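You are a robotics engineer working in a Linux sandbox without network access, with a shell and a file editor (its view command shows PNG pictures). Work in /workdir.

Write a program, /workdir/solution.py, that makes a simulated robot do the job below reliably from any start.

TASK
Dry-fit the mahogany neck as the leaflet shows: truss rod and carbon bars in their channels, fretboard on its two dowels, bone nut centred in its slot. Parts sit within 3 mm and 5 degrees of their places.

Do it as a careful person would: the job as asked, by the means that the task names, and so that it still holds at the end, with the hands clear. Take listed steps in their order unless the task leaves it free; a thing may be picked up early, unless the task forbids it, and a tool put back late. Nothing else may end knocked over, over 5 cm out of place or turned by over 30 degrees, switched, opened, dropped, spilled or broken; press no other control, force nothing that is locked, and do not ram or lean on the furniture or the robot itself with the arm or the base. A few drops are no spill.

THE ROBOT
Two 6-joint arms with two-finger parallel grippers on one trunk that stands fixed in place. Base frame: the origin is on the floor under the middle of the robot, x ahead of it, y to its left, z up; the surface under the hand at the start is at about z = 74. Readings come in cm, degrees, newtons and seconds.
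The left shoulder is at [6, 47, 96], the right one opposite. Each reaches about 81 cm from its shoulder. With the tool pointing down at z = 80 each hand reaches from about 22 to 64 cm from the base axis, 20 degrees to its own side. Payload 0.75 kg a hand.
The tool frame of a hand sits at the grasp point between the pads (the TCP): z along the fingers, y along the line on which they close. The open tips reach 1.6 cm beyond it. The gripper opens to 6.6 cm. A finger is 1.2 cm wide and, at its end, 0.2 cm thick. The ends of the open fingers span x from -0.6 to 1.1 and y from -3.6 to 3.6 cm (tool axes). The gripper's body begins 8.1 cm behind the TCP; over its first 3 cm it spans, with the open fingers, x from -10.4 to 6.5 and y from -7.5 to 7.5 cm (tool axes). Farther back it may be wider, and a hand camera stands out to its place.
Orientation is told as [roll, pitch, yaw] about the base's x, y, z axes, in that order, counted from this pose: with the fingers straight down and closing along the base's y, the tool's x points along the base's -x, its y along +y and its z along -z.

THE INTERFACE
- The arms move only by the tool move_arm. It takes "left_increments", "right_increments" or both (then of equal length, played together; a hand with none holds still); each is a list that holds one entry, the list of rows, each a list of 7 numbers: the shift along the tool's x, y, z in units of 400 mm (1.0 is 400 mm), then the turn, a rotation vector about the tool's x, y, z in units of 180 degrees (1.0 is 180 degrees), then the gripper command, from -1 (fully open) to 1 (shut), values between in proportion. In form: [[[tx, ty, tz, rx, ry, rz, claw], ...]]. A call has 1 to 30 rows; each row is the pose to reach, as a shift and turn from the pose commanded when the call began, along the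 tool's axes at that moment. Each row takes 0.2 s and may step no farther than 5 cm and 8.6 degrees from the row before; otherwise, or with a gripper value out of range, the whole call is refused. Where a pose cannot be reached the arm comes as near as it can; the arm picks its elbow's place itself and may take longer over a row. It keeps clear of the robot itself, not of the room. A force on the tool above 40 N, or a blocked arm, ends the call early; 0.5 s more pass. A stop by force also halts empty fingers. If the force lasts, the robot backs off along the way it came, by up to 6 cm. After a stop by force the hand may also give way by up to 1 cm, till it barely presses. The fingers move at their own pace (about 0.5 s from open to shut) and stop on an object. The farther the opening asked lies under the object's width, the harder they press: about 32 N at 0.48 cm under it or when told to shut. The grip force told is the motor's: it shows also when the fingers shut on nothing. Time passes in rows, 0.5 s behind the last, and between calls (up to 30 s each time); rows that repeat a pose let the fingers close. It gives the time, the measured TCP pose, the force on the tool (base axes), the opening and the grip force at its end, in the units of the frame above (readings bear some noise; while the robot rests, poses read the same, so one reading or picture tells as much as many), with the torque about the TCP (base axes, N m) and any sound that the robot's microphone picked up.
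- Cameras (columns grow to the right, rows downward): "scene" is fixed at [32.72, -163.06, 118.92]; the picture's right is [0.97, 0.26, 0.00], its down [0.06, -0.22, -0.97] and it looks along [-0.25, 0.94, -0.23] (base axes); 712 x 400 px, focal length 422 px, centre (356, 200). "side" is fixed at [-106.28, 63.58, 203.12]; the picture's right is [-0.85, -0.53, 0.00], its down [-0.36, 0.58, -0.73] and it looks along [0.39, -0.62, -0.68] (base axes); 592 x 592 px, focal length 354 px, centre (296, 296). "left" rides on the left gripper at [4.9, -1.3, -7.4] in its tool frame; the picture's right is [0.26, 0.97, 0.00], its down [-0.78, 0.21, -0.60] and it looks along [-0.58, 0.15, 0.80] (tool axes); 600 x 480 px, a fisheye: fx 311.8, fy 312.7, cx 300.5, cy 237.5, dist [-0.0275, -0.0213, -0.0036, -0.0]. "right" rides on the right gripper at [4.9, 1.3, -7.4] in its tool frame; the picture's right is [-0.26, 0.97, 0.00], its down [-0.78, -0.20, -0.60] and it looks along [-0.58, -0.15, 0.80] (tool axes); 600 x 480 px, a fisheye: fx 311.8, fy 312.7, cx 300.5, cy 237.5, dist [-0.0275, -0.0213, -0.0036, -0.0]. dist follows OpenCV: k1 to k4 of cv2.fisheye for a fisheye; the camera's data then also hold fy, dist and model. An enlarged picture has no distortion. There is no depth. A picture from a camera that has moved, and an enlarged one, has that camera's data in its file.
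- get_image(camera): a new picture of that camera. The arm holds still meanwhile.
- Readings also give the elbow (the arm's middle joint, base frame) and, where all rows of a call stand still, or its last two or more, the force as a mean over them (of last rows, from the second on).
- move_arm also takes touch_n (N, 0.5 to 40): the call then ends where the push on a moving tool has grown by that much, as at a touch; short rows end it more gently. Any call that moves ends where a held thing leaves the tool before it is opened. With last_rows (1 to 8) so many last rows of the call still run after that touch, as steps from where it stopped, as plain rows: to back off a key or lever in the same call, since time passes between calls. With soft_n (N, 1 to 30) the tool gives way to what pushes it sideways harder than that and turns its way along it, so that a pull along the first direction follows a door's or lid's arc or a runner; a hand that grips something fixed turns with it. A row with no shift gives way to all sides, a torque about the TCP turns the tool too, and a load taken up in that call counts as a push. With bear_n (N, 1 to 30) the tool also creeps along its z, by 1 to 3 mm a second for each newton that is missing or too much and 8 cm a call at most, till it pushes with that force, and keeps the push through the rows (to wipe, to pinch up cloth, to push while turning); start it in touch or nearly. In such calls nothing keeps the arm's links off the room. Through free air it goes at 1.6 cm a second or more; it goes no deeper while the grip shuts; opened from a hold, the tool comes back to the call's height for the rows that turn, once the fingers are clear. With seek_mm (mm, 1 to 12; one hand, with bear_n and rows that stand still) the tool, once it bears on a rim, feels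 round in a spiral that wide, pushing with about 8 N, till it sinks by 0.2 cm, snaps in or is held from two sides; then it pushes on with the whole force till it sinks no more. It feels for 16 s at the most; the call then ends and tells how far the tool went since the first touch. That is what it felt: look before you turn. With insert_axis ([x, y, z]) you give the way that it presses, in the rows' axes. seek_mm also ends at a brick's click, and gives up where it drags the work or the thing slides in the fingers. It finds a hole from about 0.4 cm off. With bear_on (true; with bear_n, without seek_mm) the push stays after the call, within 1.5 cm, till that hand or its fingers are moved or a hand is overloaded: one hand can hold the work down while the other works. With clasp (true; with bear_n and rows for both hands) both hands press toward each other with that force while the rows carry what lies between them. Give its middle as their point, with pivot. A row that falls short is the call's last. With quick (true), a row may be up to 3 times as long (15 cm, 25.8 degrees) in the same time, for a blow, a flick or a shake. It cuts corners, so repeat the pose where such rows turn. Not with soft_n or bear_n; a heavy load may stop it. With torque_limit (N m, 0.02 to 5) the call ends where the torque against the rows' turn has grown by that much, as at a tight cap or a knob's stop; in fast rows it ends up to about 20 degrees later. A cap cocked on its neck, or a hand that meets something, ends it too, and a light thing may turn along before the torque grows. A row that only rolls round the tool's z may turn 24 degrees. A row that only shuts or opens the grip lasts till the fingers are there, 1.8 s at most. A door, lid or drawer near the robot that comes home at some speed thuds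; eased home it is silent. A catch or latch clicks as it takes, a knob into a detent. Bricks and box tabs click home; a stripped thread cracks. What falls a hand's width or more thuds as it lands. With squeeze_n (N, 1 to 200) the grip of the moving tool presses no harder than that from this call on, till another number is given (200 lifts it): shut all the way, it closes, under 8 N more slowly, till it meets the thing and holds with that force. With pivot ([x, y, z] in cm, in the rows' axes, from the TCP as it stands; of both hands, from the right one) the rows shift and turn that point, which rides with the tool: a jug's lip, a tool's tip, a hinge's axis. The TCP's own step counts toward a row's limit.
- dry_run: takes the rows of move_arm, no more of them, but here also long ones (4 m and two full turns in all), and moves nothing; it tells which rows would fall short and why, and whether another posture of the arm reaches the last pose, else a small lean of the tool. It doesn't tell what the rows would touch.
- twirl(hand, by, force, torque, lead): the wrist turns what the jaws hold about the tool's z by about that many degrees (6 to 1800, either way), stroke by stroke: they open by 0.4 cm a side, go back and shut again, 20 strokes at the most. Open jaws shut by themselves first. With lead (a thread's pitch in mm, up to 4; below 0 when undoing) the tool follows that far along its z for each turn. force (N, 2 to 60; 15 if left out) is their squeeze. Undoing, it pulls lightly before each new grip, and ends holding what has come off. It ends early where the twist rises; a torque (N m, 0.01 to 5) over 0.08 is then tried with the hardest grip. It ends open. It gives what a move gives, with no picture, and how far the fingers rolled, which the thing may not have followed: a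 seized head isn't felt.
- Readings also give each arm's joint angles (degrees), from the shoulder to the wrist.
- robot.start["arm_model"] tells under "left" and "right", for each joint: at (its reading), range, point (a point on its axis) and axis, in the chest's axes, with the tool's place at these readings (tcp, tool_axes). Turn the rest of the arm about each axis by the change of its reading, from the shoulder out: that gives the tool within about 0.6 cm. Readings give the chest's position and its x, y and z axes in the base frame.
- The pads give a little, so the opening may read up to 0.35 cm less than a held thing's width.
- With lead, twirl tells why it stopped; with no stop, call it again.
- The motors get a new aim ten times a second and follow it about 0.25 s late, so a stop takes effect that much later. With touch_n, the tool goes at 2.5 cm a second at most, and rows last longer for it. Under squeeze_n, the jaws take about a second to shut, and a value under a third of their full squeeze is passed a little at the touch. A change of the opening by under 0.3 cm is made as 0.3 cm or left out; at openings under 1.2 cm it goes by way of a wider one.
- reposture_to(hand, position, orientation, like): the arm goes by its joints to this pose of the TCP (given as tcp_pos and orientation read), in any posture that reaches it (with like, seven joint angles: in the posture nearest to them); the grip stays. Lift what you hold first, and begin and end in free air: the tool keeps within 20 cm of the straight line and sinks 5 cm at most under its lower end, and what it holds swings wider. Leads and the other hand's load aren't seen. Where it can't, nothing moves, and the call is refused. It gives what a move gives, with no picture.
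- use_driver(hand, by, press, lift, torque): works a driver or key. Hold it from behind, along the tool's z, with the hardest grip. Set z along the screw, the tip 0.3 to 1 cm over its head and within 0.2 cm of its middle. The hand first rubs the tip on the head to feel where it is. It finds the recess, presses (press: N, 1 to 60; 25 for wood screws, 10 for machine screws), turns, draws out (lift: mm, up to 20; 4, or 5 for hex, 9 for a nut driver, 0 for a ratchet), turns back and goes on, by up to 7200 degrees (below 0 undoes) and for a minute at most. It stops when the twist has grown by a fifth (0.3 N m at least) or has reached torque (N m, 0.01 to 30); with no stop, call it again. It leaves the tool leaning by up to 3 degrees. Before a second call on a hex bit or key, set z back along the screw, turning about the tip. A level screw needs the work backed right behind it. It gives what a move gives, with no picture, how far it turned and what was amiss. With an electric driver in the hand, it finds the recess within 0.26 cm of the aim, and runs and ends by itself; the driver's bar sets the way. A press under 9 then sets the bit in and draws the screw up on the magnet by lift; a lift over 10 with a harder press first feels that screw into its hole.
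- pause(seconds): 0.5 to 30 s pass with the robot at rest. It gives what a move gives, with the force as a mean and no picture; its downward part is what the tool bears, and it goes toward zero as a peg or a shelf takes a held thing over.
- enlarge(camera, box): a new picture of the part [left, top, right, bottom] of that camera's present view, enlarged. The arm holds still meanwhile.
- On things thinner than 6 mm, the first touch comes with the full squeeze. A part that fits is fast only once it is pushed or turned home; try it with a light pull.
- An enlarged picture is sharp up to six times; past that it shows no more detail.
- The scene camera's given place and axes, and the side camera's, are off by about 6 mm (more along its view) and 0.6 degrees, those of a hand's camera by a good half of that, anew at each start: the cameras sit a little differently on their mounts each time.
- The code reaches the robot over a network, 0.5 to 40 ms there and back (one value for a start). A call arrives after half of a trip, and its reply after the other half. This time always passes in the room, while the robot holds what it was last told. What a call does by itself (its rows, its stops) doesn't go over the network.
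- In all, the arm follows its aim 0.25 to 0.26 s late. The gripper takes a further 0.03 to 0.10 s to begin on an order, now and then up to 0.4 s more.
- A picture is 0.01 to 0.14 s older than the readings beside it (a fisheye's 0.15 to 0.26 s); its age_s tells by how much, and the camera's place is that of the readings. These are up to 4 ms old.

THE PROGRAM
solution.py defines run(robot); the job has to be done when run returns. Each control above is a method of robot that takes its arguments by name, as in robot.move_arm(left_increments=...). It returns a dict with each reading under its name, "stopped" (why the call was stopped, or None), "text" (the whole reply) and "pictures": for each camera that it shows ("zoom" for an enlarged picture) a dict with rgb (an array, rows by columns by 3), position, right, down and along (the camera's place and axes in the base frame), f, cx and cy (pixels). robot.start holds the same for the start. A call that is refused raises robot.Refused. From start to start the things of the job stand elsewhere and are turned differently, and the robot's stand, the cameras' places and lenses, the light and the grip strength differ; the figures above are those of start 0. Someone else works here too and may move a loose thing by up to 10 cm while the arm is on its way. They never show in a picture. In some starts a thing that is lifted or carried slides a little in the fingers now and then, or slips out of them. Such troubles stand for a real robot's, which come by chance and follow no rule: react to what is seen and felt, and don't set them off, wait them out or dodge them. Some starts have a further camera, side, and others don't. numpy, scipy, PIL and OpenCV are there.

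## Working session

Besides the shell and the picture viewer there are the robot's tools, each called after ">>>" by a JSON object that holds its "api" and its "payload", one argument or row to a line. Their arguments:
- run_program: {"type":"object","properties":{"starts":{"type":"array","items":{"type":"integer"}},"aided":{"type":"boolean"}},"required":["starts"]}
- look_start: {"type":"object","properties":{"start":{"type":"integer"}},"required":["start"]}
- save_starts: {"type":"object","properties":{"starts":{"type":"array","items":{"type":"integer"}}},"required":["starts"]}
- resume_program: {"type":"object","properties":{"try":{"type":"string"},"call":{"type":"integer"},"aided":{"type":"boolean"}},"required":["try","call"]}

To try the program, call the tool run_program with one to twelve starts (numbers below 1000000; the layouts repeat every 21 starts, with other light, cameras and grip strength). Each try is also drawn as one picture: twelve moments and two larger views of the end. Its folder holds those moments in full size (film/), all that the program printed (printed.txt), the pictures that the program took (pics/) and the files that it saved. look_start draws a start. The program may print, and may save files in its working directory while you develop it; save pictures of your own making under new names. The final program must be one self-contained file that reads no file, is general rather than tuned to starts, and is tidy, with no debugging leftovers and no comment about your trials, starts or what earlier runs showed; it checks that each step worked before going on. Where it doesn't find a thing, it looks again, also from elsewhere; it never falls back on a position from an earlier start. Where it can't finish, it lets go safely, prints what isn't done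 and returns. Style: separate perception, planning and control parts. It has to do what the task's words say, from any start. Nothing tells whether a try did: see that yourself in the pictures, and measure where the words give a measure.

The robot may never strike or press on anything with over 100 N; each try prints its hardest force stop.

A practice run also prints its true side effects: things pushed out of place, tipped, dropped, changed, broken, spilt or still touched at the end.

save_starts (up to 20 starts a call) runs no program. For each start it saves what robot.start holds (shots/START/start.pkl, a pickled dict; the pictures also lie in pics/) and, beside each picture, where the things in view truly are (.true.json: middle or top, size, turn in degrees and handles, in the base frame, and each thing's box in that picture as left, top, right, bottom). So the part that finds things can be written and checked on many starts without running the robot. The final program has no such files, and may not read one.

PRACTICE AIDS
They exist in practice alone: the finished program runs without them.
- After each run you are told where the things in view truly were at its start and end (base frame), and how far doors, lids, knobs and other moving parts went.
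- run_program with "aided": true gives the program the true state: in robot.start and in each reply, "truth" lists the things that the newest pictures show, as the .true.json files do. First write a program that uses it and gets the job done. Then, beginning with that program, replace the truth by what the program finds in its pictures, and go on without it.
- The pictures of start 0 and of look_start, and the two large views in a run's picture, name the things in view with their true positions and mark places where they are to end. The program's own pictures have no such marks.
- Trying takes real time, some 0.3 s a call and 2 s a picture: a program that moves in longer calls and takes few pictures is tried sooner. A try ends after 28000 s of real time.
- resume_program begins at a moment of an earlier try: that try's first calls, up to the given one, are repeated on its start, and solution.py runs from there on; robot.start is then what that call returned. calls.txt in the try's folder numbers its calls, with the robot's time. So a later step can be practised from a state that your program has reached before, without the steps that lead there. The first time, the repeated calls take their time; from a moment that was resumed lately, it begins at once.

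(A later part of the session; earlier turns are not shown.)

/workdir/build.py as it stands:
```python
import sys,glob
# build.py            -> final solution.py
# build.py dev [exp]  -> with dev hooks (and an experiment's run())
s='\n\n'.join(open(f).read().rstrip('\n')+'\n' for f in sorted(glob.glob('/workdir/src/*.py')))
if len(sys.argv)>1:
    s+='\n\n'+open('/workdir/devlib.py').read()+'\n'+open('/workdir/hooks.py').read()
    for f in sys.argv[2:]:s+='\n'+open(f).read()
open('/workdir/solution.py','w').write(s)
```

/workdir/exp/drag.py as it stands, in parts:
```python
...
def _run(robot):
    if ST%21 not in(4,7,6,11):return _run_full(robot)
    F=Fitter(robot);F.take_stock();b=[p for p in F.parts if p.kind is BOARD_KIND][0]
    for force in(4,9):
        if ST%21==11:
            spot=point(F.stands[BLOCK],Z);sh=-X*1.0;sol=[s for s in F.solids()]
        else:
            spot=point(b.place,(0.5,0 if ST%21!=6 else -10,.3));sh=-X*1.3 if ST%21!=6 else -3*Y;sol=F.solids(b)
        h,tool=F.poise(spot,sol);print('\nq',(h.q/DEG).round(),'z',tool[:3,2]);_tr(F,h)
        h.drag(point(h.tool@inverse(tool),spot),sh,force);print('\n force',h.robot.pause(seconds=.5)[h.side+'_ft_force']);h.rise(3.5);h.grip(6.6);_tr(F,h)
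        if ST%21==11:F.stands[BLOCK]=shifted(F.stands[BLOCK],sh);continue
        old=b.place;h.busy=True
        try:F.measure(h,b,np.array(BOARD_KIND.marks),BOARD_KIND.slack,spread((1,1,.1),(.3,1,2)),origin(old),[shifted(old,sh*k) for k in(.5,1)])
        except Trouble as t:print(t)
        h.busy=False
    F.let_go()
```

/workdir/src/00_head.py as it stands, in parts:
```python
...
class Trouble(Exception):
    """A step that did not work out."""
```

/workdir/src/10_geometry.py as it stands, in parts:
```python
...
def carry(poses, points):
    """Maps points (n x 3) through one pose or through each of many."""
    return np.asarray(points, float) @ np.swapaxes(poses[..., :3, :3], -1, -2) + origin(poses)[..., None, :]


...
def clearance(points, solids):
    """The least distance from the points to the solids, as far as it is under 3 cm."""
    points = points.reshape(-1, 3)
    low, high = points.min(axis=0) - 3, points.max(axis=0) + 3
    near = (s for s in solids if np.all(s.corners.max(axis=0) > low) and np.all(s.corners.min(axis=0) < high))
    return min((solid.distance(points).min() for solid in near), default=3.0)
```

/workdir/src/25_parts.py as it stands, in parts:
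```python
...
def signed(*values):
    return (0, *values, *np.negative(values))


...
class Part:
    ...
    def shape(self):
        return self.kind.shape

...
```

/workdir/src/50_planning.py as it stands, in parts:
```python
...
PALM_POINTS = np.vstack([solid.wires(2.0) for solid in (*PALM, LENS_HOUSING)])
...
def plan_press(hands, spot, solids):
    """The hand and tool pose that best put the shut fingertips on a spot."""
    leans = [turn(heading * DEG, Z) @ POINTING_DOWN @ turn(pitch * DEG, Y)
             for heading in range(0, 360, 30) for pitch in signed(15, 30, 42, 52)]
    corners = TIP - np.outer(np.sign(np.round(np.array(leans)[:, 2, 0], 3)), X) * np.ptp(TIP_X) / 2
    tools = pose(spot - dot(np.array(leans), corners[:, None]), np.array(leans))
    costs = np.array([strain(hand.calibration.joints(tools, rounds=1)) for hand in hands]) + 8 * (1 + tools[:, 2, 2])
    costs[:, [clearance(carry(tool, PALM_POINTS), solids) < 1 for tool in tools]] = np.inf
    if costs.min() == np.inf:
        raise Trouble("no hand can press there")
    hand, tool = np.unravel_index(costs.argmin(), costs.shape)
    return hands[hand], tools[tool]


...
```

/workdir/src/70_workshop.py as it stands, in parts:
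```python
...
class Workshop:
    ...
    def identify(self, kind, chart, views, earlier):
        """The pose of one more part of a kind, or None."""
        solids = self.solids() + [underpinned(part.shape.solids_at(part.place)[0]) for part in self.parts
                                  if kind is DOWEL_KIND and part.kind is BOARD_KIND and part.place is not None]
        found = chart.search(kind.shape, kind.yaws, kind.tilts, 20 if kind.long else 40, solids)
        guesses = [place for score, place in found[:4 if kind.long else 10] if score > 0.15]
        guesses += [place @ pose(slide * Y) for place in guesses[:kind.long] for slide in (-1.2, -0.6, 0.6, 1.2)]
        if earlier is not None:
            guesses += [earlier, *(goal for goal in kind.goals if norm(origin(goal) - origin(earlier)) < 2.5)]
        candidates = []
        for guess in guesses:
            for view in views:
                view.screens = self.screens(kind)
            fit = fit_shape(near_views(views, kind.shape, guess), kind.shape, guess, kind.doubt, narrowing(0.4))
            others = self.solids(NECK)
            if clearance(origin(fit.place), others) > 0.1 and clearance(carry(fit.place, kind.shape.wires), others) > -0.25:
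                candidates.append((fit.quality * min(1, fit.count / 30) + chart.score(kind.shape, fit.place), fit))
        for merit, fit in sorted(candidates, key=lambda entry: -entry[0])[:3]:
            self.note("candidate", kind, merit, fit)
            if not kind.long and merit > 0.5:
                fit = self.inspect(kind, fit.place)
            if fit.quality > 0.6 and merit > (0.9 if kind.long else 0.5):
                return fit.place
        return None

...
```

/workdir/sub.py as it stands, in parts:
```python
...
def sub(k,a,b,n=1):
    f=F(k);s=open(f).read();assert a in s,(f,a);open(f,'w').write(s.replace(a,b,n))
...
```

```bash
cd /workdir; sed -n 64,77p src/20_models.py; sed -n 150,265p src/20_models.py
```

```text
def probes(colour, weight, xs, ys, zs=(0,)):
    """Points at which a colour speaks for a shape (weight above 0) or against it: x, y, z, colour, weight."""
    points = np.array(list(itertools.product(xs, ys, zs)), float)
    return np.column_stack([points, np.tile((colour, weight / len(points)), (len(points), 1))])


def streak(colour, start, end, flank, z=0):
    """Probes for a coloured line along y with none of that colour beside it or beyond its ends."""
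    along, beyond = np.linspace(start + 0.2, end - 0.2, int(np.clip((end - start) * 4, 6, 90))), (0.6, 0.9, 1.2)
    return np.vstack([probes(colour, 1, [0], along, [z]), probes(colour, -0.8, (-flank, flank), along, [z]),
                      probes(colour, -0.4, [0], [*np.subtract(start, beyond), *np.add(end, beyond)], [z])])


@dataclass(eq=False)
    for y, inward in zip(sleeve, (Y, -Y)):
        edges.append(line((-0.27, y, 0.45), (0.27, y, 0.45), inward, BLUE, (Z, 0 * Z)))
        edges.append(mirrored(line((0.3, y, -0.4), (0.3, y, 0.4), inward, BLUE, (X, 0 * X))))
    marks = np.vstack([streak(AZURE, *sleeve, 0.9), probes(BROWN, 0.2, [0], np.linspace(-21, -18.8, 8))])
    return Shape([body, *ends, brass], np.concatenate(edges), [(UPRIGHT, marks)])


BOARD_LENGTH, SCALE_LENGTH = 47.0, 63.6
BOARD_Y = NUT_SLOT[0] - BOARD_LENGTH / 2


def board_half_width(y):
    return np.interp(y, (-BOARD_LENGTH / 2, BOARD_LENGTH / 2), (2.9, 2.15))


def board_shape():
    body = slab([(board_half_width(y), y) for y in (-BOARD_LENGTH / 2, BOARD_LENGTH / 2)], (-0.3, 0.3))
    frets = BOARD_LENGTH / 2 - SCALE_LENGTH * (1 - 2 ** (-np.arange(23) / 12))
    fields = (frets[:-1] + frets[1:]) / 2
    dots = fields[[2, 4, 6, 8, 11, 14, 16, 18]]
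    edges = [silhouette(body, ANY), ring((0.22, fields[11], 0.3), 0.29, DARK)]
    edges += [ring((x, y - BOARD_Y, 0.3), 0.35, DARK) for x, y in DOWEL_HOLES]
    edges += [ring((1.22, y, 0.3), 0.29, DARK) for y in dots]
    for y, side in itertools.product(frets[1:], (-1, 1)):
        edges.append(line((-2, y + side * 0.045, 0.3), (2, y + side * 0.045, 0.3), -side * Y, DARK))
    marks = [probes(BLACK, 1.3, [1.22], dots, [0.3]), probes(BLACK, -1.3, [1.22], [*(dots - 1), *(dots + 1)], [0.3])]
    return Shape([body], np.concatenate(edges), [(UPRIGHT, np.vstack(marks))])


def rest_shape(half_width, spans, top):
    """Two cross bars on a low spine."""
    bars = [box((-half_width, half_width), ys, (0, top)) for ys in (spans, np.negative(spans))]
    across, middle = np.linspace(-half_width + 0.4, half_width - 0.4, 20), np.mean(spans)
    along = np.linspace(2 - middle, middle - 2, 12)
    marks = [probes(BROWN, 1, across, (-middle, middle), [1.2]),
             probes(BROWN, -1, across, np.outer((-1, 1), (middle - 2, middle + 2)).ravel(), [1.2]),
             probes(BROWN, 0.6, (-0.8, 0.8), along, [0.6]), probes(BROWN, -0.6, (-1.6, 1.6), along, [0.6])]
    solids = [*bars, box((-1.1, 1.1), (-middle, middle), (0, 0.65))]
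    return Shape(solids, np.concatenate([silhouette(solid, -BLUE) for solid in solids]), [(UPRIGHT, np.vstack(marks))])


def block_shape():
    inner, outer = np.linspace(-4, 4, 9), (-5.3, 5.3)
    marks = [probes(BROWN, 1, inner, inner, [0.6]), probes(BROWN, -0.5, inner, outer, [0.6]),
             probes(BROWN, -0.5, outer, inner, [0.6])]
    return plain_shape(box((-4.5, 4.5), (-4.5, 4.5), (-1, 1)), -BLUE, np.vstack(marks))


def dowel_shape():
    heights = (-0.6, -0.2, 0.2, 0.6)
    marks = [probes(BLACK, 1, [0], [0], heights), probes(BLACK, -0.6, (-0.8, 0.8), [0], heights),
             probes(BLACK, -0.6, [0], (-0.8, 0.8), heights), probes(BLACK, -0.3, [0], [0], (1.6, 2.0))]
    body = Solid(np.vstack([cylinder(0.3, (-0.825, 0.825), Z).corners, cylinder(0.225, (-0.9, 0.9), Z).corners]))
    stances = [(UPRIGHT, np.vstack(marks)), (turn(np.pi / 2, X), streak(BLACK, -0.9, 0.9, 0.9))]
    return Shape([body], silhouette(body, SOOT), stances, Z, gap=4.5)


def nut_shape():
    body = box((-0.25, 0.25), (-2.15, 2.15), (-0.6, 0.6))
    stances = [(attitude, streak(WHITE, -2.15, 2.15, 1.2, top)) for attitude, top in ((UPRIGHT, 0.5), (turn(np.pi / 2, Y), 0.2))]
    return Shape([body], np.concatenate([silhouette(body, PALE), creases(body)]), stances, gap=6)


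NECK, ROD, BOARD, DOWEL, BLOCK = neck_shape(), rod_shape(), board_shape(), dowel_shape(), block_shape()
BAR = plain_shape(stick(0.5, (-18, 18), 0.6, 0.04), SOOT, streak(BLACK, -18, 18, 0.8))
NUT = nut_shape()
BARE_NECK = Shape(NECK.solids, NECK.edges[(NECK.edges["point"][:, 2] > CLAMP_TOP) | (abs(NECK.edges["tangent"] @ Y) > 0.7)],
                  fuzz=NECK.fuzz)
ROD_REST, BOARD_REST = rest_shape(5.6, (12, 14), 1.6), rest_shape(3.45, (13.2, 14.8), 1.4)

BENCH = box((-100, 100), (-100, 100), (-5, 0))
HARDWARE_TRAY = [box((-20, 16), (-70, BENCH_Y[0]), (0, 2)), box((-20, 16), (-70, -40.5), (0, 4.5))]


def leaflet_solid(ends):
    """The standing leaflet, from the two ends of its foot."""
    along = unit(ends[1] - ends[0])
    back = np.cross(along, Z)
    return Solid([end + side * 1.5 * along + depth * back + z * Z for end, side in zip(ends, (-1, 1))
                  for depth, z in ((-0.3, 0), (10.5, 27.5), (15, 27.5), (22, 0))])


# The robot's own deck, in the base frame.
DECK = box((-30, 16.5), (-62, 62), (75, 84.5))

# The gripper, in its tool frame. The fingers are given shut, the one on the side of +y.
TIP_X, TIP_Z, FULL_OPENING = (-0.16, 0.85), 1.6, 6.6
TIP = np.array([np.mean(TIP_X), 0, TIP_Z])
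FINGER = (Solid([(x, y, z) for xs, ys, z in ((TIP_X, (0, 0.16), TIP_Z), ((-1.55, 1.7), (0.33, 2.0), -2.6))
                 for x in xs for y in ys]),
          Solid([(x, y, z) for xs, ys, z in (((-1.55, 1.7), (0.33, 2.0), -2.6), ((-2.3, 2.9), (0.5, 2.7), -4.6),
                                             ((-3.2, 2.6), (0.8, 2.9), -8.1)) for x in xs for y in ys]))
PALM = (box((-3.2, 2.6), (-7.5, 7.5), (-11, -8.1)), box((-3.8, 3.8), (-3.8, 3.8), (-21, -11)),
        box((-10.4, -3), (-2.6, 2.6), (-14.5, -9.5)))
LENS_HOUSING = box((2.6, 6.5), (-2.8, 2.8), (-10.5, -7.0))
OTHER_SIDE = pose(rotation=np.diag([1.0, -1, 1]))


def finger_places(opening):
    return pose((0, opening / 2, 0)), OTHER_SIDE @ pose((0, opening / 2, 0))


def finger_solids(opening):
    return [solid.at(place) for place in finger_places(opening) for solid in FINGER]


def fingertip_edges(opening):
    """The outline that the hand's own camera sees of both fingertips."""
    edges = []
    for side in (-1, 1):
        back, front = (np.array([x, side * opening / 2, TIP_Z]) for x in TIP_X)
        outer = front + (0, side * 0.162, 0)
        edges += [line(back, front, side * Y, DARK), line(front, outer, -X, DARK),
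                  line(outer, outer + (0.22, side * 0.553, -1.2), -side * Y - X, DARK),
                  line(back, back + (-0.495, side * 0.125, -1.5), side * Y, DARK)]
    return np.concatenate(edges)
```

```bash
cd /workdir; export OPENBLAS_NUM_THREADS=1; cat sub.py | head -30; python3 - <<'E'
from sub import *
sub('70','clearance(carry(fit.place, kind.shape.wires), others) > -0.25','clearance(carry(fit.place, kind.shape.wires), others) > -0.38')
sub('50','for heading in range(0, 360, 30) for pitch in signed(15, 30, 42, 52)]','for heading in range(0, 360, 15) for pitch in signed(15, 30, 40, 48, 54)]')
sub('50','''    costs[:, [clearance(carry(tool, PALM_POINTS), solids) < 1 for tool in tools]] = np.inf
    if costs.min() == np.inf:
        raise Trouble("no hand can press there")
    hand, tool = np.unravel_index(costs.argmin(), costs.shape)
    return hands[hand], tools[tool]
''','''    for hand, tool in zip(*np.unravel_index(np.argsort(costs, axis=None)[:np.isfinite(costs).sum()], costs.shape)):
        if clearance(carry(tools[tool], PALM_POINTS), solids) > 1:
            return hands[hand], tools[tool]
    raise Trouble("no hand can press there")
''')
E
sed -i 's/spot=point(b.place,(0.5,0 if ST%21!=6 else -10,.3))/spot=point(b.place,(0.5,{4:-3,7:0,6:-10}[ST%21],.3))/' exp/drag.py
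python3 build.py dev exp/drag.py; (timeout 200 python3 mock.py 4 exp/drag.py quiet 2>&1 | tail -8 | cut -c1-200 & timeout 200 python3 mock.py 7 exp/drag.py quiet 2>&1 | tail -8| cut -c1-200; wait)
```

```text
import glob
def F(k):return glob.glob(f'/workdir/src/{k}*')[0] if k[0].isdigit() else '/workdir/'+k
def sub(k,a,b,n=1):
    f=F(k);s=open(f).read();assert a in s,(f,a);open(f,'w').write(s.replace(a,b,n))
def cut(k,a,b,new):
    "replace from marker a up to (not including) marker b; b=None -> end"
    f=F(k);s=open(f).read();i=s.index(a);j=len(s) if b is None else s.index(b,i+1);open(f,'w').write(s[:i]+new+s[j:])
def add(k,new):open(F(k),'a').write(new)
q [ 25.  67.  45. -40.  29.  53.] z [ 0.74 -0.   -0.67]
   sank 4N[0 0 0]   sank 4N[-1 -0.02 0.02]   sank 4N[-1.41 -0.03 0.03]
 force [0, 0, 0]

q [ 25.  67.  45. -40.  29.  53.] z [ 0.74 -0.   -0.67]
   sank 9N[0 0 0]   sank 9N[-1.01 -0.04 0.04]   sank 9N[-1.41 -0.06 0.06]
 force [0, 0, 0]
MOCK 4 calls 25 pics 8 t 41 seated [0, 0, 0, 0, 0, 0, 0]
q [15. 67. 40.  0. 33. -0.] z [ 0.62  0.17 -0.77]
   sank 4N[0 0 0]   sank 4N[-1.01 -0.01 0.01]   sank 4N[-1.41 -0.01 0.02]
 force [0, 0, 0]

q [15. 67. 40.  0. 33. -0.] z [ 0.62  0.17 -0.77]
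   sank 9N[0 0 0]   sank 9N[-1.02 -0.01 0.03]   sank 9N[-1.43 -0.02 0.05]
 force [0, 0, 0]
MOCK 7 calls 25 pics 6 t 41 seated [0, 0, 0, 0, 0, 0, 0]
```

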